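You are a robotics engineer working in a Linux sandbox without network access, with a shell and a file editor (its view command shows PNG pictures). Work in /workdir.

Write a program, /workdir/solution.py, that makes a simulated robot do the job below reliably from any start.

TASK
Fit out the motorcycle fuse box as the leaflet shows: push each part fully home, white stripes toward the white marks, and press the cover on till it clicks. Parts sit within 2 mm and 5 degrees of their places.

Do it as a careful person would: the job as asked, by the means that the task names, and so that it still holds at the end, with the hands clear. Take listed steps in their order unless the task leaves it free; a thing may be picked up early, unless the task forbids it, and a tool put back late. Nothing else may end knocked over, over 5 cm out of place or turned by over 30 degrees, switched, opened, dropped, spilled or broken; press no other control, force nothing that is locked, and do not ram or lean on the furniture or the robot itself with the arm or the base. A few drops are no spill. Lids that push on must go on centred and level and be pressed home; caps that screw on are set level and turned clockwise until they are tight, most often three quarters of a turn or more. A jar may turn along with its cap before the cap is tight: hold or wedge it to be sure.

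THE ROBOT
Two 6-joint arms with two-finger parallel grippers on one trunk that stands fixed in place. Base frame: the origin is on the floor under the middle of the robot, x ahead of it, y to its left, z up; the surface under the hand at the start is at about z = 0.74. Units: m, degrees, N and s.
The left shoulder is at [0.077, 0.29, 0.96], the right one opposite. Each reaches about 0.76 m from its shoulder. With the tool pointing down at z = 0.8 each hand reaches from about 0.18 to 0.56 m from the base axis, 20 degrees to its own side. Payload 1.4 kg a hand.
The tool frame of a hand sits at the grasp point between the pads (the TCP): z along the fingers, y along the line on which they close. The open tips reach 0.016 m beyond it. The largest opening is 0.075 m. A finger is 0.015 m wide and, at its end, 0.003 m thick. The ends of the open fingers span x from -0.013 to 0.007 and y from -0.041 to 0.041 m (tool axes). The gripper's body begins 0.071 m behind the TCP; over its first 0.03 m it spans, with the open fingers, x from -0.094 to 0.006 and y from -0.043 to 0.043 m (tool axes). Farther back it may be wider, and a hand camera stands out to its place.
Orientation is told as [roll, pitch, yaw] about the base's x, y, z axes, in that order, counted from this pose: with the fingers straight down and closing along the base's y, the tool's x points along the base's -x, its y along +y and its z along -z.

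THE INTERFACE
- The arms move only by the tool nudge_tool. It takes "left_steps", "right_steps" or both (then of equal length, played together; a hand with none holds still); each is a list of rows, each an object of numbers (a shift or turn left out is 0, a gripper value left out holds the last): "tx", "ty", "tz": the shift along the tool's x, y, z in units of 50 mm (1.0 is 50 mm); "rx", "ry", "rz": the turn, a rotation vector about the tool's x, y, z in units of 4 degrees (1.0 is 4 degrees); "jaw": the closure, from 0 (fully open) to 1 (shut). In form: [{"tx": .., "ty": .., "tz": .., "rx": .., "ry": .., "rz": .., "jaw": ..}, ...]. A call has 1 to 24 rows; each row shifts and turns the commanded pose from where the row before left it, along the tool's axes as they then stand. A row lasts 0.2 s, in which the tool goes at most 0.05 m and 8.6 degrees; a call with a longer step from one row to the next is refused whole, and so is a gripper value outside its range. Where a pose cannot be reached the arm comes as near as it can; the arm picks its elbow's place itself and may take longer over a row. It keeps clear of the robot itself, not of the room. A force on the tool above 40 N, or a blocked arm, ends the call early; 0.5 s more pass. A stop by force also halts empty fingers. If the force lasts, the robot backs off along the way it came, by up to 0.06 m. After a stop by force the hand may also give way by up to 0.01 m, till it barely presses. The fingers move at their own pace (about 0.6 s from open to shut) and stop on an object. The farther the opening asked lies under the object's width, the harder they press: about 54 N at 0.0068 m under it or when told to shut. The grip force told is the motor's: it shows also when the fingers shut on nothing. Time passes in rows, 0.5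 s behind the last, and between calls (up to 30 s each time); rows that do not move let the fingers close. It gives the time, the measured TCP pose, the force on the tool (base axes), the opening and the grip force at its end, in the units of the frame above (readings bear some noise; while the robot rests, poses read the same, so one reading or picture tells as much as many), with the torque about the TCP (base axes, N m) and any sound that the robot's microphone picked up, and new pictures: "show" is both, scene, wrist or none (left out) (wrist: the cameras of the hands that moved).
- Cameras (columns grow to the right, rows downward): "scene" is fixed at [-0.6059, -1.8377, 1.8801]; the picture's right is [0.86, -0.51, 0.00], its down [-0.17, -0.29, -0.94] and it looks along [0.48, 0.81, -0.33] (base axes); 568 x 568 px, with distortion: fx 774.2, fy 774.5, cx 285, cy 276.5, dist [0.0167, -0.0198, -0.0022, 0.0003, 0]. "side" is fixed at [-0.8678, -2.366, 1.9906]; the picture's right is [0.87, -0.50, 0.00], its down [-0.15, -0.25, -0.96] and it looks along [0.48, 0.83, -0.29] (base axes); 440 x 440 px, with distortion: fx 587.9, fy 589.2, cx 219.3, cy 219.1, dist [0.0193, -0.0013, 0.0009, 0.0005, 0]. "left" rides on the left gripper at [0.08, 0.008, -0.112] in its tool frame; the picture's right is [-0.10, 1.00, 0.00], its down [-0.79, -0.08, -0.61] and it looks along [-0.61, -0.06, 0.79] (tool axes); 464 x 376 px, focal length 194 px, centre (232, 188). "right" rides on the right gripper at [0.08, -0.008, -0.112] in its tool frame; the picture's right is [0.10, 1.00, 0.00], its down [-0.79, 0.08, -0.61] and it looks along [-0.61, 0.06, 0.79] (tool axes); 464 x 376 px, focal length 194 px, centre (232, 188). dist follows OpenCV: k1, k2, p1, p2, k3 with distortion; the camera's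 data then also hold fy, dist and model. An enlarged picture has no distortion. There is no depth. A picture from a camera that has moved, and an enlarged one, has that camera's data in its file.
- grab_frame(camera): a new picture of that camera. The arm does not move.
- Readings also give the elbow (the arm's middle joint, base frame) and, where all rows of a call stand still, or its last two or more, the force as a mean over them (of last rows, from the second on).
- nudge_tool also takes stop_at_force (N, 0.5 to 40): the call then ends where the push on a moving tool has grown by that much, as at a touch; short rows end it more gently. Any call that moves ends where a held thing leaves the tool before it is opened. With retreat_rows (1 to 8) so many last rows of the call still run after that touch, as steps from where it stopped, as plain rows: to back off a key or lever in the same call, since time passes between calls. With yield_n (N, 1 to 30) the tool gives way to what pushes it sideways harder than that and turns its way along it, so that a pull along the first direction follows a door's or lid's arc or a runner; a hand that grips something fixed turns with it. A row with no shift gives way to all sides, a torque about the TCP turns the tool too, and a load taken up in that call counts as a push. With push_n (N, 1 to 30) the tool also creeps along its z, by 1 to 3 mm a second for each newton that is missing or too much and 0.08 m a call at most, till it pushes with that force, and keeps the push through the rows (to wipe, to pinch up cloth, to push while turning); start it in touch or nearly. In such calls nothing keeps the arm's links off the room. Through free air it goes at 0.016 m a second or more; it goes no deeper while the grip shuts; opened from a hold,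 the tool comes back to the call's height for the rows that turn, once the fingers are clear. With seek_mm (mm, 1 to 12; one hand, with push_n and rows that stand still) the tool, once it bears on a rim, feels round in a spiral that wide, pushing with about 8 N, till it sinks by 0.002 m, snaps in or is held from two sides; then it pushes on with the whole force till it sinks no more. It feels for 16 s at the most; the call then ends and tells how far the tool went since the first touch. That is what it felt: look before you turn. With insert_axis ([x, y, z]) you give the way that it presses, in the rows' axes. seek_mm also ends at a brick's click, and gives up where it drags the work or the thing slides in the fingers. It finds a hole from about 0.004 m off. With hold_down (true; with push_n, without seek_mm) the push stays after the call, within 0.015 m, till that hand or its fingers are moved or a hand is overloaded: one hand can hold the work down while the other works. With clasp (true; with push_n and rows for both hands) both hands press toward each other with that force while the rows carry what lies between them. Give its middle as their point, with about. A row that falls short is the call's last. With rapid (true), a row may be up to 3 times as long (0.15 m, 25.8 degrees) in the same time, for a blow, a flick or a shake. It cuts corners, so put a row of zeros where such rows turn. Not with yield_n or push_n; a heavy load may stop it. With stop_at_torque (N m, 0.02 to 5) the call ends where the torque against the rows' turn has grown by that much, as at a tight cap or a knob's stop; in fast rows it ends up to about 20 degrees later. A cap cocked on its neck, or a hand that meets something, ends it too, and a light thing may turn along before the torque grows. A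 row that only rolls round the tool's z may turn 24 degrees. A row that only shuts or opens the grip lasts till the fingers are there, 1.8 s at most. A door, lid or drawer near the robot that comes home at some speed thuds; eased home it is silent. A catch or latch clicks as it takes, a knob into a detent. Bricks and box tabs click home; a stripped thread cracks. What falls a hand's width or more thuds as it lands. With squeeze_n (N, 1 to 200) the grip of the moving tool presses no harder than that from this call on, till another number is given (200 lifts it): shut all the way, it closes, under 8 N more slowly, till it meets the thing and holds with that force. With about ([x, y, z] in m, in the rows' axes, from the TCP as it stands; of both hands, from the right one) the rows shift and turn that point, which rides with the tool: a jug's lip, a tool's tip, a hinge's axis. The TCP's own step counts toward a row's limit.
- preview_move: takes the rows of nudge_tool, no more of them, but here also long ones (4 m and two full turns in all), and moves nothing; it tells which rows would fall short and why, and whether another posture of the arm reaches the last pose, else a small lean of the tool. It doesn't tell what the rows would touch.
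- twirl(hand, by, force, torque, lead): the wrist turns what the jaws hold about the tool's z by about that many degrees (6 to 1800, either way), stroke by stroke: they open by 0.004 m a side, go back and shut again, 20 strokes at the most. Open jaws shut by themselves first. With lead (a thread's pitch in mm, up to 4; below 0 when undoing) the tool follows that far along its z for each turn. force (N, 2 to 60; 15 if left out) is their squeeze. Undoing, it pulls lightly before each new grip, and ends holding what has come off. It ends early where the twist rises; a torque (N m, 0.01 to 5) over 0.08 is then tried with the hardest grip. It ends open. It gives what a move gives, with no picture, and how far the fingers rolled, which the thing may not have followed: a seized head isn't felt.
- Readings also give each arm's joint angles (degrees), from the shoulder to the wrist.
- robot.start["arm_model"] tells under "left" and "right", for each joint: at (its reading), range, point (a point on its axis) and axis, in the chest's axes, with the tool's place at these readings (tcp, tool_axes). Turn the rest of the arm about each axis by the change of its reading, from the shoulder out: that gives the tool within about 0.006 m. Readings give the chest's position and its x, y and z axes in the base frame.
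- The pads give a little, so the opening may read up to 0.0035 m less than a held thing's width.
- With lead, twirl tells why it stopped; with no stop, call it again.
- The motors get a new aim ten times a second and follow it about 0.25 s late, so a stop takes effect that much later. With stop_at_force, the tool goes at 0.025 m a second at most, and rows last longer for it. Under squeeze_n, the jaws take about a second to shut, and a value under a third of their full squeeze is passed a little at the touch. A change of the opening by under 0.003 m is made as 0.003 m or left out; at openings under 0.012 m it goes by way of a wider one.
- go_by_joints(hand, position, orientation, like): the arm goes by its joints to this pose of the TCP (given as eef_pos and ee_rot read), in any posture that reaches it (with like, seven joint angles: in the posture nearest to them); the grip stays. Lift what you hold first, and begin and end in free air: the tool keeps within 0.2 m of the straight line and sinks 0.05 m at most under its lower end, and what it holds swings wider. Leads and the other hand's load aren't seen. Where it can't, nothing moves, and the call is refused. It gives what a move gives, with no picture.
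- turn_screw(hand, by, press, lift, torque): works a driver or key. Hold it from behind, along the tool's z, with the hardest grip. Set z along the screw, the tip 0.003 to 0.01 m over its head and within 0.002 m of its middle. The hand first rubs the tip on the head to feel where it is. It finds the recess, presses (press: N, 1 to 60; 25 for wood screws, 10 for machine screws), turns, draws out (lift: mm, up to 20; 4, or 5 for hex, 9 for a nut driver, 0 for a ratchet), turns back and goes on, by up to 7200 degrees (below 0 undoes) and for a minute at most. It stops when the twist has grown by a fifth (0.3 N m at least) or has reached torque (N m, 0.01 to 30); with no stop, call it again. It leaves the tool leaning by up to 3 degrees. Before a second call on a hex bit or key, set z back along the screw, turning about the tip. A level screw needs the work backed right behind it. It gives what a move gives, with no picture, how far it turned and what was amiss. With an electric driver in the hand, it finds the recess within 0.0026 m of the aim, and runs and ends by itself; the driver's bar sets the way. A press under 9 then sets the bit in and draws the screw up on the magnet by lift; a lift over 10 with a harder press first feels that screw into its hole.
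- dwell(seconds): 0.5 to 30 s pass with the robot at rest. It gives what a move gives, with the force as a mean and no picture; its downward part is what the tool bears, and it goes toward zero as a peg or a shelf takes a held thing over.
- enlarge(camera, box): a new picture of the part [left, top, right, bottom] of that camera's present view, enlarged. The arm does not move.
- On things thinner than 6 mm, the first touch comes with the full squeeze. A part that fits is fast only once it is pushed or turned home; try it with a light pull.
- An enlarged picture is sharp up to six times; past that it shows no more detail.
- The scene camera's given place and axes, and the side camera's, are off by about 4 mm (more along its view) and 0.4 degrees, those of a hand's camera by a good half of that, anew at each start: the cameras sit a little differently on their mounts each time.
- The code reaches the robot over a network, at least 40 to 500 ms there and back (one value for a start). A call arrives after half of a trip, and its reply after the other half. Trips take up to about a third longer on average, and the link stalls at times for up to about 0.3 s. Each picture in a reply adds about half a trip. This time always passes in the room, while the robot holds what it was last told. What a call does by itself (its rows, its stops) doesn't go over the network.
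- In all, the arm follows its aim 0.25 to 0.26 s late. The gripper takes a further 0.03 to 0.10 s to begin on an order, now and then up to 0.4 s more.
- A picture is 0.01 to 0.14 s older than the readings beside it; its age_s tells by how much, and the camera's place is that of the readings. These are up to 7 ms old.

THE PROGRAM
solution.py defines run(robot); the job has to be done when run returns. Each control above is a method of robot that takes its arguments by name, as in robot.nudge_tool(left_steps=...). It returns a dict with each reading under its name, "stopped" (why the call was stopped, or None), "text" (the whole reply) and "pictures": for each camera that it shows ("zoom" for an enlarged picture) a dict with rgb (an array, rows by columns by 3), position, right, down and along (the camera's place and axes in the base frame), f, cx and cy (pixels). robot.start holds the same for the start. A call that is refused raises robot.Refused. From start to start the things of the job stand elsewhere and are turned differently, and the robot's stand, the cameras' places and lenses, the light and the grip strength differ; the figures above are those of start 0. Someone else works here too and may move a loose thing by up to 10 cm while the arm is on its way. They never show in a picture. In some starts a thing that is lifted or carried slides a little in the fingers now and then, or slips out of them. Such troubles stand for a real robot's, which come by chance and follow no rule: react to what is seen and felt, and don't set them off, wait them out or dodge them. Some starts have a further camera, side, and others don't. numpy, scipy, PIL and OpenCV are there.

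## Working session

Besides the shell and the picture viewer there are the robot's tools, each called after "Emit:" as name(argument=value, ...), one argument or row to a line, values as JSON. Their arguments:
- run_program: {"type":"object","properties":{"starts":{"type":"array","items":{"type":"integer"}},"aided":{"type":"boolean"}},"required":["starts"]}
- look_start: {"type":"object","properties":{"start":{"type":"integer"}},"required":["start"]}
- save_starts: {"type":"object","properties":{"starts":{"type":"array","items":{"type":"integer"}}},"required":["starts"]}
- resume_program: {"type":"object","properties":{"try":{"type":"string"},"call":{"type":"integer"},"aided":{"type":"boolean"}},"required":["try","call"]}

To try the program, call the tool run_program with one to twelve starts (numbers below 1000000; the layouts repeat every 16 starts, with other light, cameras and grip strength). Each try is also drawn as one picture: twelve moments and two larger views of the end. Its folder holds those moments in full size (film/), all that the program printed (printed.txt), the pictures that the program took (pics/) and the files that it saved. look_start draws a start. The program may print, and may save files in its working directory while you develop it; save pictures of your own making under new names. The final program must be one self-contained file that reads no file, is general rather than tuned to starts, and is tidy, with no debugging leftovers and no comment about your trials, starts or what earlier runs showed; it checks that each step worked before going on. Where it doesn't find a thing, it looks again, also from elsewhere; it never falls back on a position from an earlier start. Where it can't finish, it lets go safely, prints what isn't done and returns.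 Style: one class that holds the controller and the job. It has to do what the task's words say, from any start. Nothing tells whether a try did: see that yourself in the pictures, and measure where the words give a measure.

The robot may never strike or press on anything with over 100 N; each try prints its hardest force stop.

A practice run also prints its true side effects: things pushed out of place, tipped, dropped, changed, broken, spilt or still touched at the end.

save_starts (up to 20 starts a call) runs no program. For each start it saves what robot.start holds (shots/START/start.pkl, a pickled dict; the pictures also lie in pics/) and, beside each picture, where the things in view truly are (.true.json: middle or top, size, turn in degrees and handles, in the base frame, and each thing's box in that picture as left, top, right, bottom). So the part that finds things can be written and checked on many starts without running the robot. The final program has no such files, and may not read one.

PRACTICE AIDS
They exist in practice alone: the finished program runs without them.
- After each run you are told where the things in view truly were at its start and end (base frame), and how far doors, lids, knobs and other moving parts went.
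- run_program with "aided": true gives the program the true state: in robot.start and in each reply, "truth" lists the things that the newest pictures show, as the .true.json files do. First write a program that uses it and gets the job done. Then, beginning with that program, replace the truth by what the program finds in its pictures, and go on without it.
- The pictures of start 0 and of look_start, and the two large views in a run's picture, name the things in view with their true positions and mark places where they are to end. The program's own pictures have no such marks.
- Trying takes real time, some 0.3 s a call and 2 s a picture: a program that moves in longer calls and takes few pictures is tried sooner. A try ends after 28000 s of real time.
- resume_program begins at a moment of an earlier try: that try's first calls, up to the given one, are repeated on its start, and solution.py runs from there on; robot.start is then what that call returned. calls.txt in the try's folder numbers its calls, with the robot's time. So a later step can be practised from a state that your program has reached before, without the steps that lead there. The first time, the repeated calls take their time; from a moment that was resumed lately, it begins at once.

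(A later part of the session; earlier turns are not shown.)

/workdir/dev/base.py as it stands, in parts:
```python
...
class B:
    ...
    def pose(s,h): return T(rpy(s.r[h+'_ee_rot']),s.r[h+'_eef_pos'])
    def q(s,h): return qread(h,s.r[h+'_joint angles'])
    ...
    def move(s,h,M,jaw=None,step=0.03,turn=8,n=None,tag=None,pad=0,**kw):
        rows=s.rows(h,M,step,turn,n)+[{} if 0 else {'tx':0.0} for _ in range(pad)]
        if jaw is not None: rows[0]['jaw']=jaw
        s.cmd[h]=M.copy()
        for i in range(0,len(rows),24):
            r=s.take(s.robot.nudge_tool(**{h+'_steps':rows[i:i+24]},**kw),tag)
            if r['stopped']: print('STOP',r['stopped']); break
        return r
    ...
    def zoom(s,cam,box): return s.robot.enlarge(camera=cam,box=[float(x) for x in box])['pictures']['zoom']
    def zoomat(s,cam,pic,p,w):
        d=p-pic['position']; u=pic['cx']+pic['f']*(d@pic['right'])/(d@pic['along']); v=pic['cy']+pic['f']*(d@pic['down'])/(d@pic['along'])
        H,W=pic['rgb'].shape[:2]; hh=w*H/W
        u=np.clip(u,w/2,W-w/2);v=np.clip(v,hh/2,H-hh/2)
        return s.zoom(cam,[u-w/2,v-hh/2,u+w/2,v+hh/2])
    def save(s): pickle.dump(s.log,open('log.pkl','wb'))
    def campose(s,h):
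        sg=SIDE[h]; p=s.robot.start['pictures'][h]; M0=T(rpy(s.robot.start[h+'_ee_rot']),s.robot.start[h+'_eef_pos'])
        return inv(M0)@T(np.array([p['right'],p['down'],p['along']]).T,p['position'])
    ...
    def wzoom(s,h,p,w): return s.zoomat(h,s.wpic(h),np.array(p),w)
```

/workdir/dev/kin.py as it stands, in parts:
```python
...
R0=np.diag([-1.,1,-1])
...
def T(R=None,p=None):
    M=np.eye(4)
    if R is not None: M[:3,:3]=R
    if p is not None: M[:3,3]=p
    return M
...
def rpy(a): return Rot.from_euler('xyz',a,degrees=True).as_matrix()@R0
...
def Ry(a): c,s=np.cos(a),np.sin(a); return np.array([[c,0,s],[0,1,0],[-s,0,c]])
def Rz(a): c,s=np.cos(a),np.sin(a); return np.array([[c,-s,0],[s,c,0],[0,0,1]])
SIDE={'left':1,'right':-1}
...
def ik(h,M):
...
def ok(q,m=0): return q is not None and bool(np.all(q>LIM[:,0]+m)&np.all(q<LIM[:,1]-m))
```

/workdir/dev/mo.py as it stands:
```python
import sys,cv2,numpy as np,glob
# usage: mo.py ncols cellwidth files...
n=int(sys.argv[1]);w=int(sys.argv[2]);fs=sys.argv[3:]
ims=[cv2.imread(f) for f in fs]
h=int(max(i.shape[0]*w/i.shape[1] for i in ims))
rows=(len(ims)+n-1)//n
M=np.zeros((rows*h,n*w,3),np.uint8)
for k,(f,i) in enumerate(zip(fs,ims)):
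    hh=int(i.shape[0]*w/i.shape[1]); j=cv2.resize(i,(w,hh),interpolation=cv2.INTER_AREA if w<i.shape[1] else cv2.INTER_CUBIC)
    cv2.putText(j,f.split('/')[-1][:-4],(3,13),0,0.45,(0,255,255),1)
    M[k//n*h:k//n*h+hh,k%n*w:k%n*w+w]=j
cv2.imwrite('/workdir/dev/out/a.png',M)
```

Emit:
run_program(
  starts=[14],
)

```text
start 14: the program ran to its end; ended at 17 s after 30 calls; force stops 0; side effects: none; picture: runs/005_start14/film.png
truly, at the start (base frame, m): red blade fuse middle [0.66, 0.265, 0.742], turned 164.0 degrees; green blade fuse middle [0.447, 0.199, 0.742], turned -169.0 degrees; blue blade fuse middle [0.593, 0.183, 0.742], turned -72.0 degrees; orange blade fuse middle [0.366, 0.114, 0.742], turned 54.0 degrees; yellow blade fuse middle [0.4, 0.194, 0.742], turned 100.0 degrees; purple blade fuse middle [0.546, 0.184, 0.742], turned -149.0 degrees; black relay middle [0.67, -0.011, 0.754], turned -73.0 degrees; black relay middle [0.391, 0.005, 0.754], turned -10.0 degrees; black relay middle [0.66, -0.163, 0.754], turned 28.0 degrees; flasher can middle [0.327, 0.26, 0.755], turned 26.0 degrees; ignition module middle [0.451, -0.399, 0.752], turned 67.0 degrees; brown diode middle [0.404, 0.053, 0.746], turned -124.0 degrees; clear fuse cover middle [0.353, -0.228, 0.752], turned 81.0 degrees; fuse holder middle [0.535, 0.31, 0.748], turned -90.0 degrees; relay holder middle [0.545, -0.25, 0.748], turned -90.0 degrees
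truly, at the end (base frame, m): red blade fuse middle [0.66, 0.265, 0.742], turned 164.0 degrees; green blade fuse middle [0.447, 0.199, 0.742], turned -169.0 degrees; blue blade fuse middle [0.593, 0.183, 0.742], turned -72.0 degrees; orange blade fuse middle [0.366, 0.114, 0.742], turned 54.0 degrees; yellow blade fuse middle [0.4, 0.194, 0.742], turned 100.0 degrees; purple blade fuse middle [0.546, 0.184, 0.742], turned -149.0 degrees; black relay middle [0.67, -0.011, 0.754], turned -73.0 degrees; black relay middle [0.391, 0.005, 0.754], turned -10.0 degrees; black relay middle [0.66, -0.163, 0.754], turned 28.0 degrees; flasher can middle [0.327, 0.26, 0.755], turned 26.0 degrees; ignition module middle [0.451, -0.399, 0.752], turned 67.0 degrees; brown diode middle [0.404, 0.053, 0.746], turned -124.0 degrees; clear fuse cover middle [0.353, -0.228, 0.752], turned 81.0 degrees; relay holder middle [0.545, -0.25, 0.748], turned -90.0 degrees; fuse holder middle [0.535, 0.31, 0.748], turned -90.0 degrees; leaflet middle [0.815, 0.161, 0.873], turned -93.0 degrees
[[-0.0965 -0.7869 -0.6095  0.0797]
 [ 0.9954 -0.0769 -0.0582  0.0071]
 [-0.001  -0.6122  0.7906 -0.1115]
 [ 0.      0.      0.      1.    ]] [[ 0.099  -0.7867 -0.6094  0.0789]
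 [ 0.9951  0.0778  0.0611 -0.0073]
 [-0.0006 -0.6125  0.7905 -0.1122]
 [ 0.      0.      0.      1.    ]]
[0.58, 0.03, 0.86] [0, -15, 10] None
[0.5, 0.03, 0.83] [0, -25, 0] [ 38.8574  60.3505 -41.6479  51.3406 -15.3755  36.1364]
[-2.9 -0.5  1.1 -0.1  0.7  0.6]
[0.53, -0.03, 0.84] [30, -10, 40] None
[0.56, 0.0, 0.85] [25, 0, 60] None
[0.44, 0.03, 0.8] [0, -35, 0] [ 45.8227  44.6892  -2.5936  21.8938 -24.2904  40.1316]
[-3.7 -1.8 -4.  -0.8  1.   0.5]
0.075
0.037
0.0191
0.0
```

```bash
cd /workdir; python3 dev/mo.py 4 464 $(ls runs/005_start14/pics/*zoom.png | sed -n '1,4p;7,8p;13,22p')
```

```text
(no output)
```

View /workdir/dev/out/a.png

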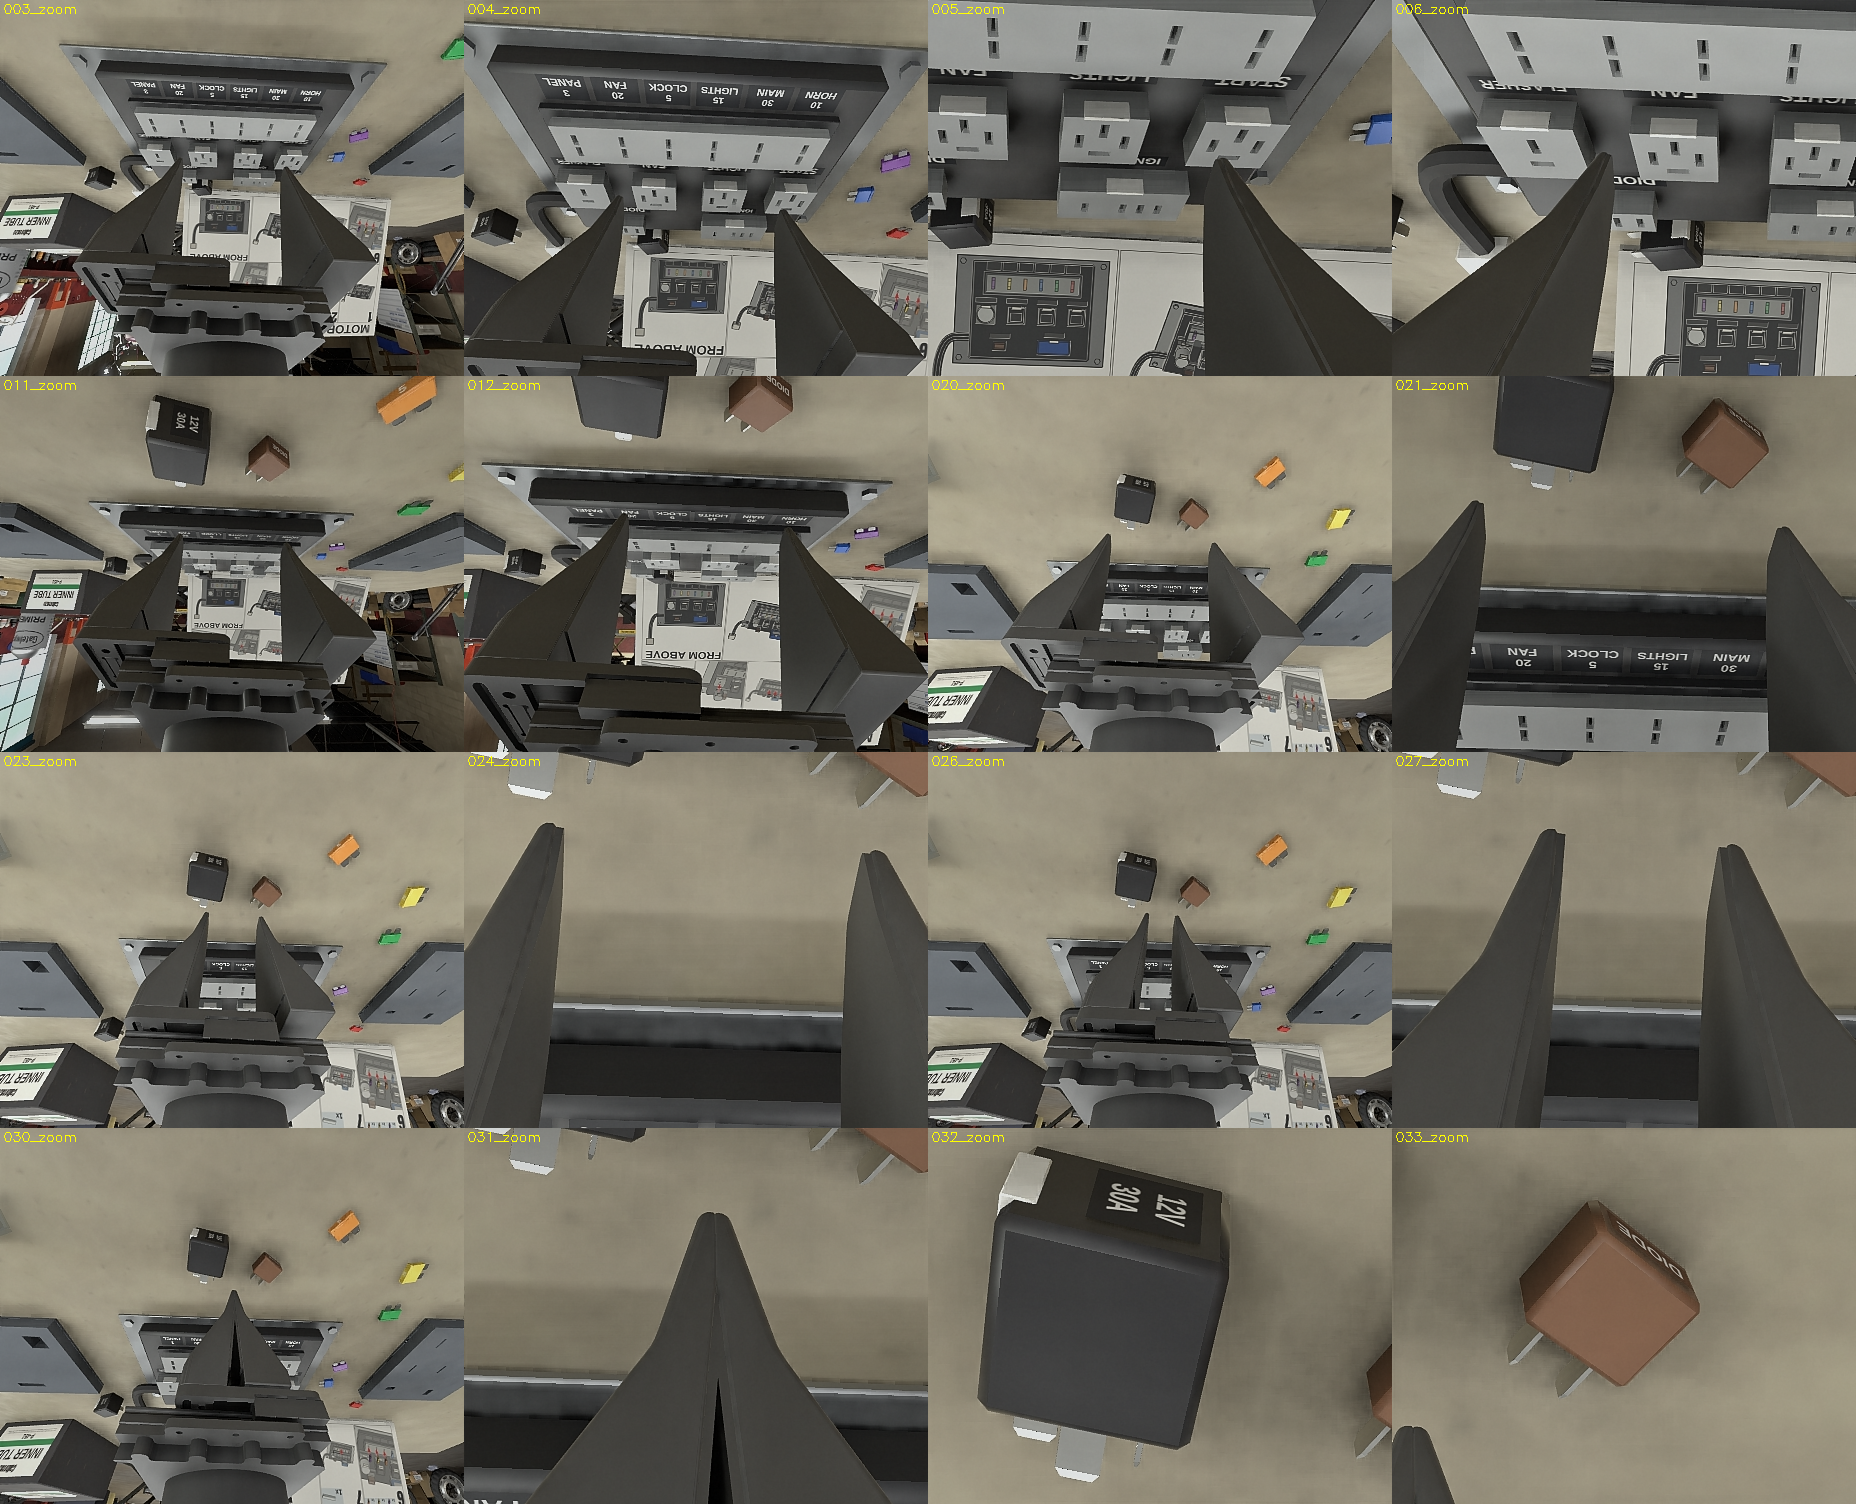

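```bash
cd /workdir; cat > dev/e3.py <<'E'
def run(robot):
    b=B(robot); sc=robot.start['pictures']['scene']; h='right'
    b.move('left',T(rpy([0,0,0]),[0.3,0.35,1.0]))
    p=np.array([0.33,-0.33,0.92]); d=p-sc['position']; d/=np.linalg.norm(d)
    dn=np.array([0,0,-1.]); dn-=d*(d@dn); dn/=np.linalg.norm(dn); 
    sd=np.cross(dn,d)
    for name,x,z,jaw in (('side',np.cross(d,dn),dn,1),('front',-d,dn,0),('front',-d,dn,1)):
        M=T(np.array([x,np.cross(z,x),z]).T,p); q=ik(h,M); print(name,q is not None and np.degrees(q))
        if not ok(q): continue
        b.move(h,M,jaw=jaw,pad=4,tag=name)
        b.zoomat('scene',sc,p-0.09*z-0.01*x,150); b.zoomat('scene',sc,p-0.035*z-0.02*x,72)
    b.move(h,T(rpy([0,0,0]),[0.25,-0.3,1.1]))
    b.zoomat('scene',sc,np.array([0.56,0.03,0.76]),130)
    b.zoomat('scene',sc,np.array([0.66,-0.1,0.76]),130)
    b.zoomat('scene',sc,np.array([0.304,-0.169,0.75]),80)
    b.save()
E
./mk dev/e3.py
```

```text
(no output)
```

Emit:
run_program(
  starts=[13],
)

```text
start 13: the program ran to its end; ended at 16 s after 14 calls; force stops 0; side effects: none; picture: runs/006_start13/film.png
truly, at the start (base frame, m): red blade fuse middle [0.355, 0.164, 0.742], turned 51.0 degrees; green blade fuse middle [0.357, 0.286, 0.742], turned -112.0 degrees; blue blade fuse middle [0.492, 0.196, 0.742], turned 143.0 degrees; orange blade fuse middle [0.333, 0.077, 0.742], turned 79.0 degrees; yellow blade fuse middle [0.41, 0.168, 0.742], turned 104.0 degrees; purple blade fuse middle [0.668, -0.038, 0.742], turned -161.0 degrees; black relay middle [0.385, -0.06, 0.754], turned -78.0 degrees; black relay middle [0.764, -0.064, 0.754], turned 29.0 degrees; black relay middle [0.479, -0.404, 0.754], turned -23.0 degrees; flasher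 can middle [0.585, 0.21, 0.755], turned -134.0 degrees; ignition module middle [0.616, -0.432, 0.752], turned 49.0 degrees; brown diode middle [0.412, 0.074, 0.746], turned 29.0 degrees; clear fuse cover middle [0.304, -0.169, 0.752], turned 70.0 degrees; fuse holder middle [0.535, 0.31, 0.748], turned -90.0 degrees; relay holder middle [0.545, -0.25, 0.748], turned -90.0 degrees
truly, at the end (base frame, m): red blade fuse middle [0.355, 0.164, 0.742], turned 51.0 degrees; green blade fuse middle [0.357, 0.286, 0.742], turned -112.0 degrees; blue blade fuse middle [0.492, 0.196, 0.742], turned 143.0 degrees; orange blade fuse middle [0.333, 0.077, 0.742], turned 79.0 degrees; yellow blade fuse middle [0.41, 0.168, 0.742], turned 104.0 degrees; purple blade fuse middle [0.668, -0.038, 0.742], turned -161.0 degrees; black relay middle [0.385, -0.06, 0.754], turned -78.0 degrees; black relay middle [0.764, -0.064, 0.754], turned 29.0 degrees; black relay middle [0.479, -0.404, 0.754], turned -23.0 degrees; flasher can middle [0.585, 0.21, 0.755], turned -134.0 degrees; ignition module middle [0.616, -0.432, 0.752], turned 49.0 degrees; brown diode middle [0.412, 0.074, 0.746], turned 29.0 degrees; clear fuse cover middle [0.304, -0.169, 0.752], turned 70.0 degrees; fuse holder middle [0.535, 0.31, 0.748], turned -90.0 degrees; relay holder middle [0.545, -0.25, 0.748], turned -90.0 degrees
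side [  3.5839  23.1123   5.8786  76.8943 -24.6498  34.3069]
front [ 13.181   22.8751  11.6946  75.2362 -21.7007 -45.7551]
front [ 13.181   22.8751  11.6946  75.2362 -21.7007 -45.7551]
```

```bash
cd /workdir; python3 dev/mo.py 3 568 $(ls runs/006_start13/pics/*zoom.png)
```

```text
(no output)
```

View /workdir/dev/out/a.png

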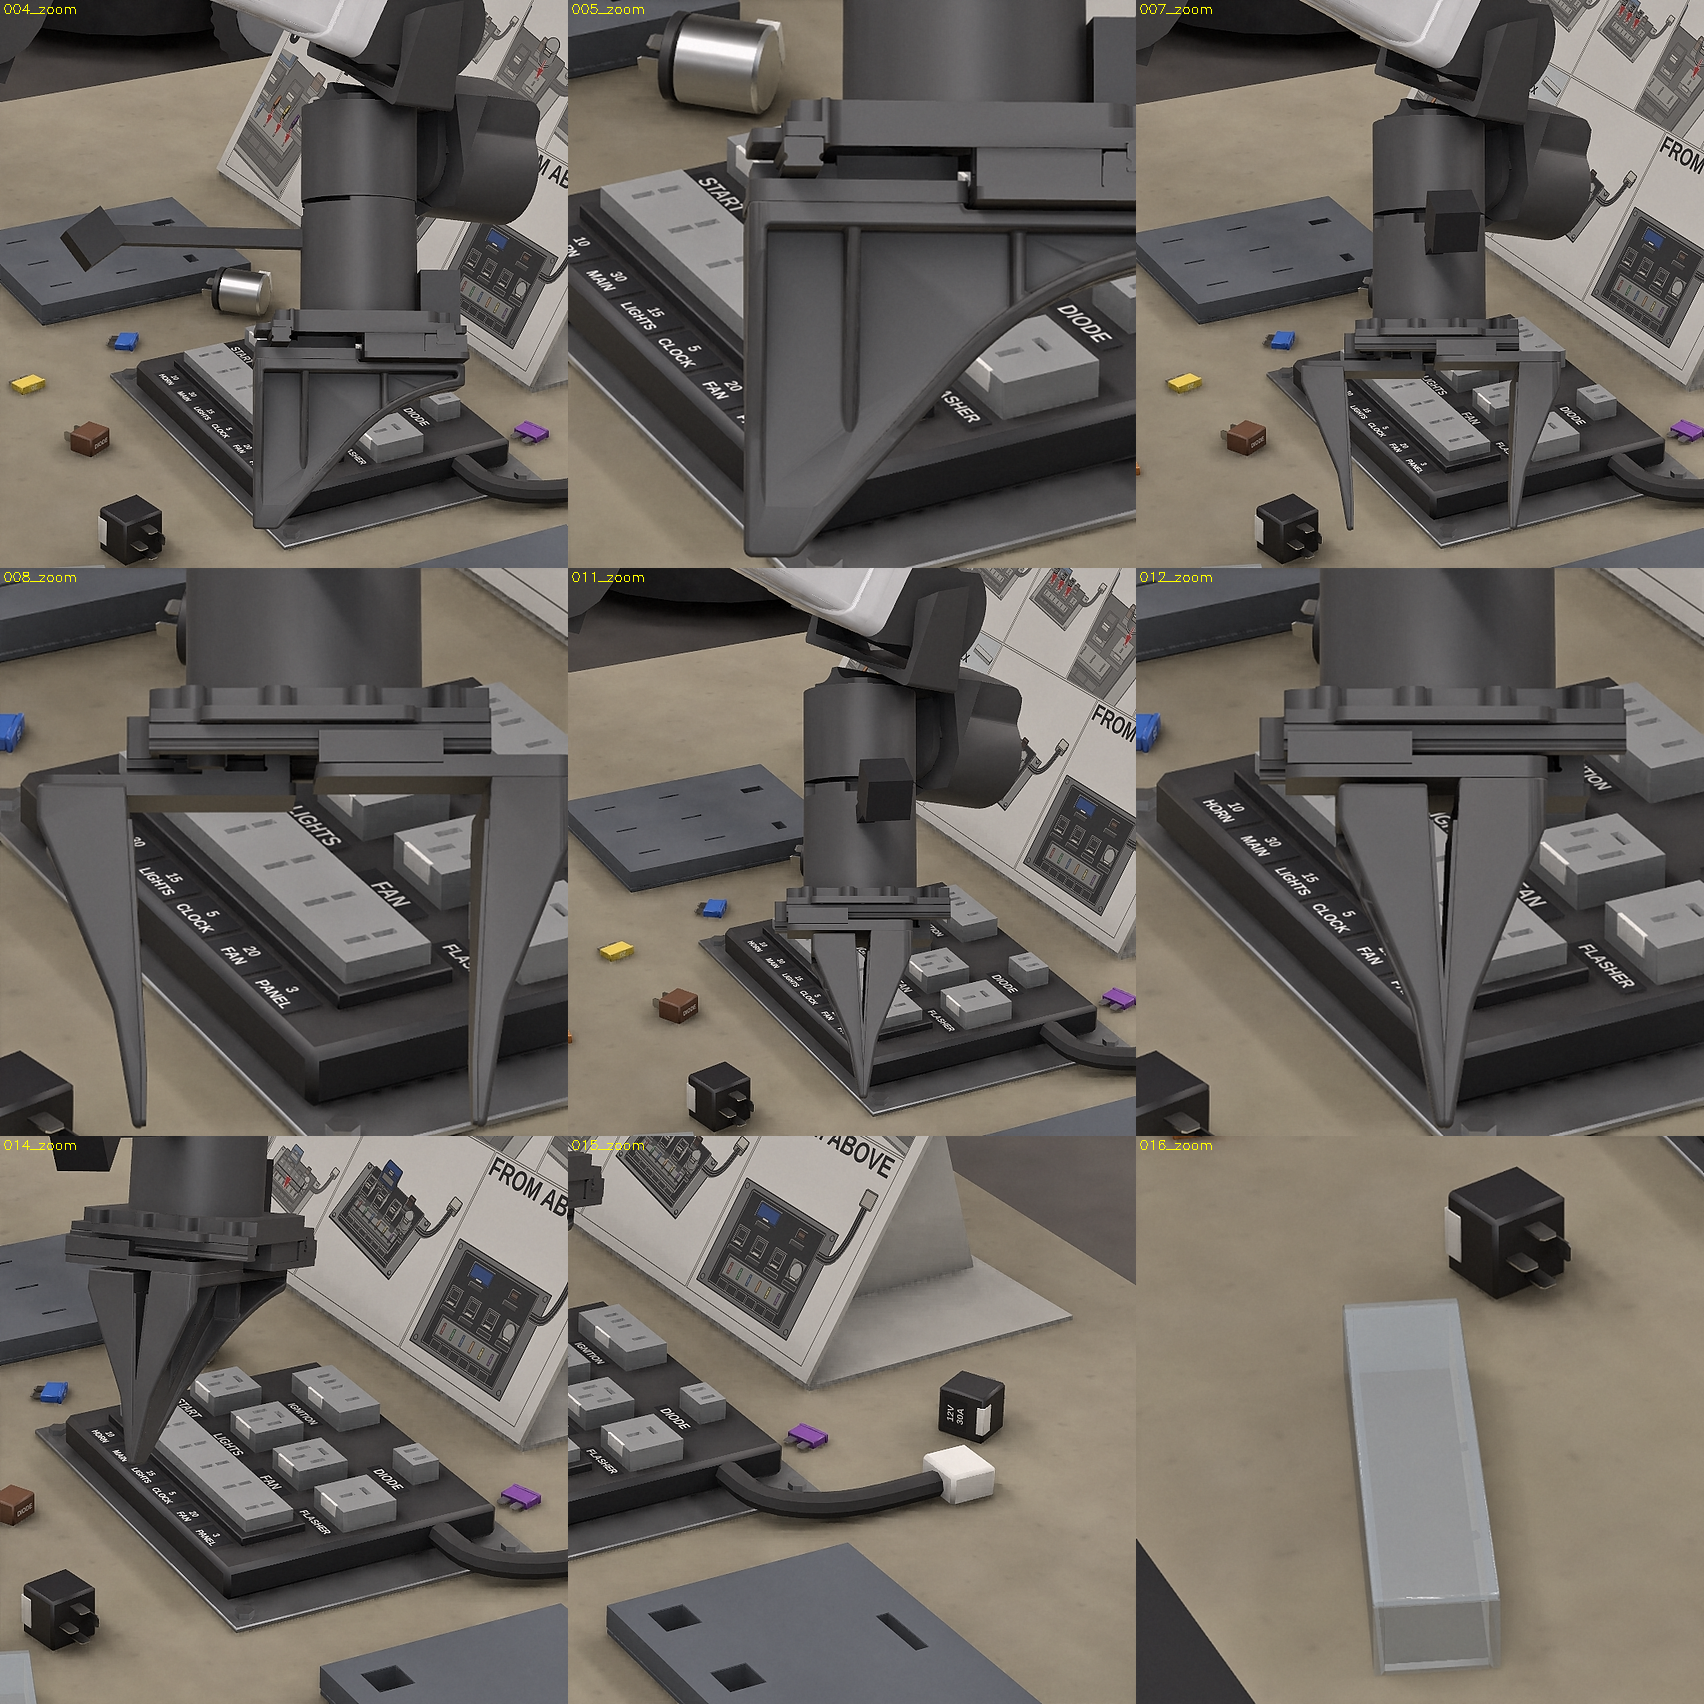

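```bash
cd /workdir; cat > dev/u.py <<'E'
import json,cv2,numpy as np,pickle,glob,sys
sys.path.insert(0,'/workdir/dev')
from kin import *
np.set_printoptions(precision=4,suppress=True,linewidth=200)
def load(f):
    j=json.load(open(f[:-4]+'.json')); j={k:(np.array(v) if isinstance(v,list) else v) for k,v in j.items()}
    j['rgb']=cv2.imread(f)[...,::-1].copy(); return j
def camT(p): return T(Rot.from_matrix(np.array([p['right'],p['down'],p['along']]).T).as_matrix(),p['position'])
def proj(p,P,C=None):
    C=camT(p) if C is None else C
    Q=(P-C[:3,3])@C[:3,:3]; return np.stack([p['cx']+p['f']*Q[...,0]/Q[...,2],p['cy']+p['f']*Q[...,1]/Q[...,2]],-1)
def topview(p,z,x0,x1,y0,y1,res,C=None,grid=0.01):
    xs=np.arange(x1,x0,-res);ys=np.arange(y1,y0,-res)
    P=np.stack(np.broadcast_arrays(xs[:,None],ys[None,:],z),-1); uv=proj(p,P,C).astype(np.float32)
    im=cv2.remap(p['rgb'],uv[...,0]-0.5,uv[...,1]-0.5,cv2.INTER_CUBIC)
    if grid:
      for x in np.arange(np.ceil(x0/grid)*grid,x1,grid):
        v=int(round((x1-x)/res)); im[v:v+1,::6]=(255,0,0); cv2.putText(im,'%d'%round(x*1000),(0,v),0,0.4,(255,255,0))
      for y in np.arange(np.ceil(y0/grid)*grid,y1,grid):
        u=int(round((y1-y)/res)); im[::6,u:u+1]=(255,0,0); cv2.putText(im,'%d'%round(y*1000),(u,10),0,0.4,(255,255,0))
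    return im
def show(im,n='a'): cv2.imwrite(f'/workdir/dev/out/{n}.png',im[...,::-1])
E
python3 -c "
from dev.u import *
p=load('runs/003_start14/pics/005_zoom.png')
show(topview(p,0.774,0.45,0.66,-0.09,0.17,0.0002))
"
```

```text
(no output)
```

View /workdir/dev/out/a.png

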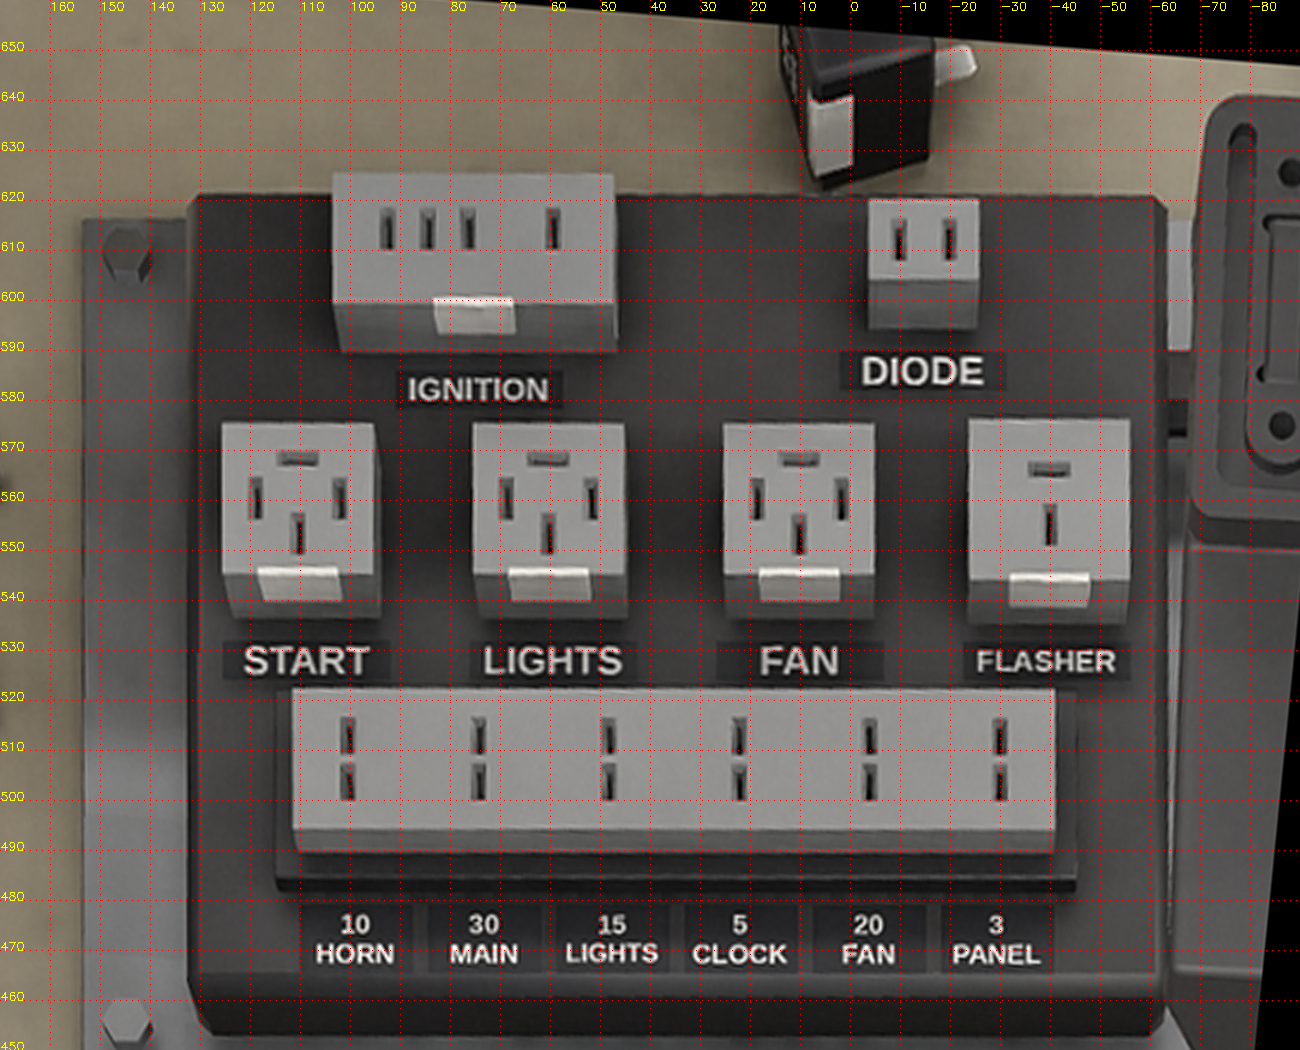

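```bash
cd /workdir; cat > dev/e4.py <<'E'
import json
def lookpose(b,h,p,dist,off=16):
    X=b.campose(h)
    az=np.arctan2(p[1]-0.3*SIDE[h],p[0]-0.06)
    d=np.array([-np.sin(np.radians(off)),0,np.cos(np.radians(off))]); loc=X[:3,3]*[1,0,1]+dist*d
    for th in range(-15,50,3):
        R=Rz(az)@Ry(-np.radians(th))@R0; M=T(R,p-R@loc); q=ik(h,M)
        if ok(q,0.05) and q[2]>np.radians(-55): return M
def run(robot):
    b=B(robot); th={}
    for t in robot.start['truth']: th[(t['name'],tuple(t['centre']))]=t
    home={h:T(rpy([0,0,0]),[0.28,0.33*SIDE[h],1.0]) for h in SIDE}
    for h in SIDE: b.move(h,home[h],step=0.045)
    meta=[]; pics=[]
    def keep(p,**k):
        p=dict(p); p.update(k); p['q']=b.q(k['h']); p['pose']=b.pose(k['h']); pics.append(p)
    for h in SIDE:
        for y,pit in ((0.33,-5),(0.33,-25),(0.05,-25),(0.05,-5)):
            b.move(h,T(rpy([0,pit,0]),[0.33,y*SIDE[h],0.98]),step=0.045,jaw=0)
            keep(b.zoom(h,[0,0,464,376]),h=h,kind='survey')
            keep(b.zoom(h,[0,0,232,188]),h=h,kind='survey');r=robot.enlarge(camera=h,box=[232,0,464,188]); keep(r['pictures']['zoom'],h=h,kind='survey')
            for t in r['truth']: th[(t['name'],tuple(t['centre']))]=t
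        b.move(h,home[h],step=0.045)
    hold=[t for t in th.values() if 'holder' in t['name']][0]
    c=np.array(hold['centre'])+([0.015,-0.28,0.02] if 'fuse' in hold['name'] else [0.005,0.28,0.02])
    for h in SIDE:
        ts=[t for t in th.values() if (t['centre'][1]>0)==(h=='left') and 'holder' not in t['name'] and 'leaflet' not in t['name']]
        for t in sorted(ts,key=lambda t:t['centre'][1]):
            p=np.array(t['centre']); M=lookpose(b,h,p,0.21)
            if M is None: print('no look',t); continue
            b.move(h,M,step=0.045,pad=1)
            keep(b.wzoom(h,p,260 if 'cover' in t['name'] else 116),h=h,kind='part',truth=t)
        for dx,dy,dist in ((0,0,0.25),(-0.03,0.04,0.19),(0.03,-0.04,0.19)):
            M=lookpose(b,h,c+[dx,dy,0],dist)
            if M is None: continue
            b.move(h,M,step=0.045,pad=1); keep(b.wzoom(h,c+[dx,dy,0],240 if dist>0.2 else 170),h=h,kind='box',box=c)
        b.move(h,home[h],step=0.045)
    pickle.dump(dict(pics=pics,truth=list(th.values()),box=c),open('set.pkl','wb'))
E
./mk dev/e4.py
```

```text
(no output)
```

Emit:
run_program(
  starts=[4,11],
  aided=true,
)

```text
start 4: the program ran to its end; ended at 62 s after 76 calls; force stops 0; side effects: none; picture: runs/007_start4/film.png
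truly, at the start (base frame, m): red blade fuse middle [0.37, 0.115, 0.742], turned 129.0 degrees; green blade fuse middle [0.472, -0.02, 0.742], turned -48.0 degrees; orange blade fuse middle [0.383, 0.0, 0.742], turned -147.0 degrees; yellow blade fuse middle [0.532, 0.103, 0.742], turned 157.0 degrees; purple blade fuse middle [0.708, 0.065, 0.742], turned 69.0 degrees; black relay middle [0.425, -0.303, 0.754], turned 0.0 degrees; black relay middle [0.573, -0.207, 0.756], turned -90.0 degrees; black relay middle [0.464, -0.368, 0.754], turned 149.0 degrees; flasher can middle [0.706, 0.151, 0.755], turned -179.0 degrees; ignition module middle [0.674, -0.249, 0.759], turned -27.0 degrees; brown diode middle [0.456, 0.329, 0.746], turned 162.0 degrees; clear fuse cover middle [0.438, -0.148, 0.752], turned 68.0 degrees; fuse holder middle [0.585, 0.21, 0.748], turned -90.0 degrees; relay holder middle [0.595, -0.35, 0.748], turned -90.0 degrees
truly, at the end (base frame, m): red blade fuse middle [0.37, 0.115, 0.742], turned 129.0 degrees; green blade fuse middle [0.472, -0.02, 0.742], turned -48.0 degrees; orange blade fuse middle [0.383, 0.0, 0.742], turned -147.0 degrees; yellow blade fuse middle [0.532, 0.103, 0.742], turned 157.0 degrees; purple blade fuse middle [0.708, 0.065, 0.742], turned 69.0 degrees; black relay middle [0.425, -0.303, 0.754], turned 0.0 degrees; black relay middle [0.573, -0.207, 0.756], turned -90.0 degrees; black relay middle [0.464, -0.368, 0.754], turned 149.0 degrees; flasher can middle [0.706, 0.151, 0.755], turned -179.0 degrees; ignition module middle [0.674, -0.249, 0.759], turned -27.0 degrees; brown diode middle [0.456, 0.329, 0.746], turned 162.0 degrees; clear fuse cover middle [0.438, -0.148, 0.752], turned 68.0 degrees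; relay holder middle [0.595, -0.35, 0.748], turned -90.0 degrees; fuse holder middle [0.585, 0.21, 0.748], turned -90.0 degrees

start 11: the program ran to its end; ended at 80 s after 76 calls; force stops 0; side effects: none; picture: runs/007_start11/film.png
truly, at the start (base frame, m): red blade fuse middle [0.443, 0.061, 0.742], turned -118.0 degrees; green blade fuse middle [0.344, 0.252, 0.742], turned -153.0 degrees; blue blade fuse middle [0.682, 0.123, 0.742], turned -58.0 degrees; orange blade fuse middle [0.676, 0.193, 0.742], turned 48.0 degrees; yellow blade fuse middle [0.617, 0.154, 0.742], turned 6.0 degrees; purple blade fuse middle [0.37, 0.051, 0.742], turned -153.0 degrees; black relay middle [0.459, -0.389, 0.754], turned 122.0 degrees; black relay middle [0.494, -0.184, 0.754], turned -164.0 degrees; black relay middle [0.525, -0.467, 0.754], turned 45.0 degrees; flasher can middle [0.512, 0.4, 0.755], turned 93.0 degrees; ignition module middle [0.409, -0.299, 0.752], turned -159.0 degrees; brown diode middle [0.688, -0.065, 0.746], turned 67.0 degrees; clear fuse cover middle [0.353, -0.089, 0.752], turned -98.0 degrees; fuse holder middle [0.535, 0.26, 0.748], turned -90.0 degrees; relay holder middle [0.545, -0.3, 0.748], turned -90.0 degrees
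truly, at the end (base frame, m): red blade fuse middle [0.443, 0.061, 0.742], turned -118.0 degrees; green blade fuse middle [0.344, 0.252, 0.742], turned -153.0 degrees; blue blade fuse middle [0.682, 0.123, 0.742], turned -58.0 degrees; orange blade fuse middle [0.676, 0.193, 0.742], turned 48.0 degrees; yellow blade fuse middle [0.617, 0.154, 0.742], turned 6.0 degrees; purple blade fuse middle [0.37, 0.051, 0.742], turned -153.0 degrees; black relay middle [0.459, -0.389, 0.754], turned 122.0 degrees; black relay middle [0.494, -0.184, 0.754], turned -164.0 degrees; black relay middle [0.525, -0.467, 0.754], turned 45.0 degrees; flasher can middle [0.512, 0.4, 0.755], turned 93.0 degrees; ignition module middle [0.409, -0.299, 0.752], turned -159.0 degrees; brown diode middle [0.688, -0.065, 0.746], turned 67.0 degrees; clear fuse cover middle [0.353, -0.089, 0.752], turned -98.0 degrees; fuse holder middle [0.535, 0.26, 0.748], turned -90.0 degrees; relay holder middle [0.545, -0.3, 0.748], turned -90.0 degrees
```

```bash
cd /workdir; ls runs; python3 -c "
from dev.u import *
ims=[]
for f in sorted(glob.glob('runs/*/set.pkl')):
  for p in pickle.load(open(f,'rb'))['pics']:
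    if p['kind']=='part':
      im=cv2.resize(p['rgb'],None,fx=0.66,fy=0.66,interpolation=cv2.INTER_AREA); t=p['truth']; cv2.putText(im,'%s %d %d'%(t['name'],t['yaw'],t['tilt']),(2,12),0,0.45,(255,255,0)); ims.append(im)
while len(ims)%6: ims.append(ims[0]*0)
show(np.vstack([np.hstack(ims[i:i+6]) for i in range(0,len(ims),6)]))
"
```

```text
002_start1
003_start14
004_start14
005_start14
006_start13
007_start11
007_start4
```

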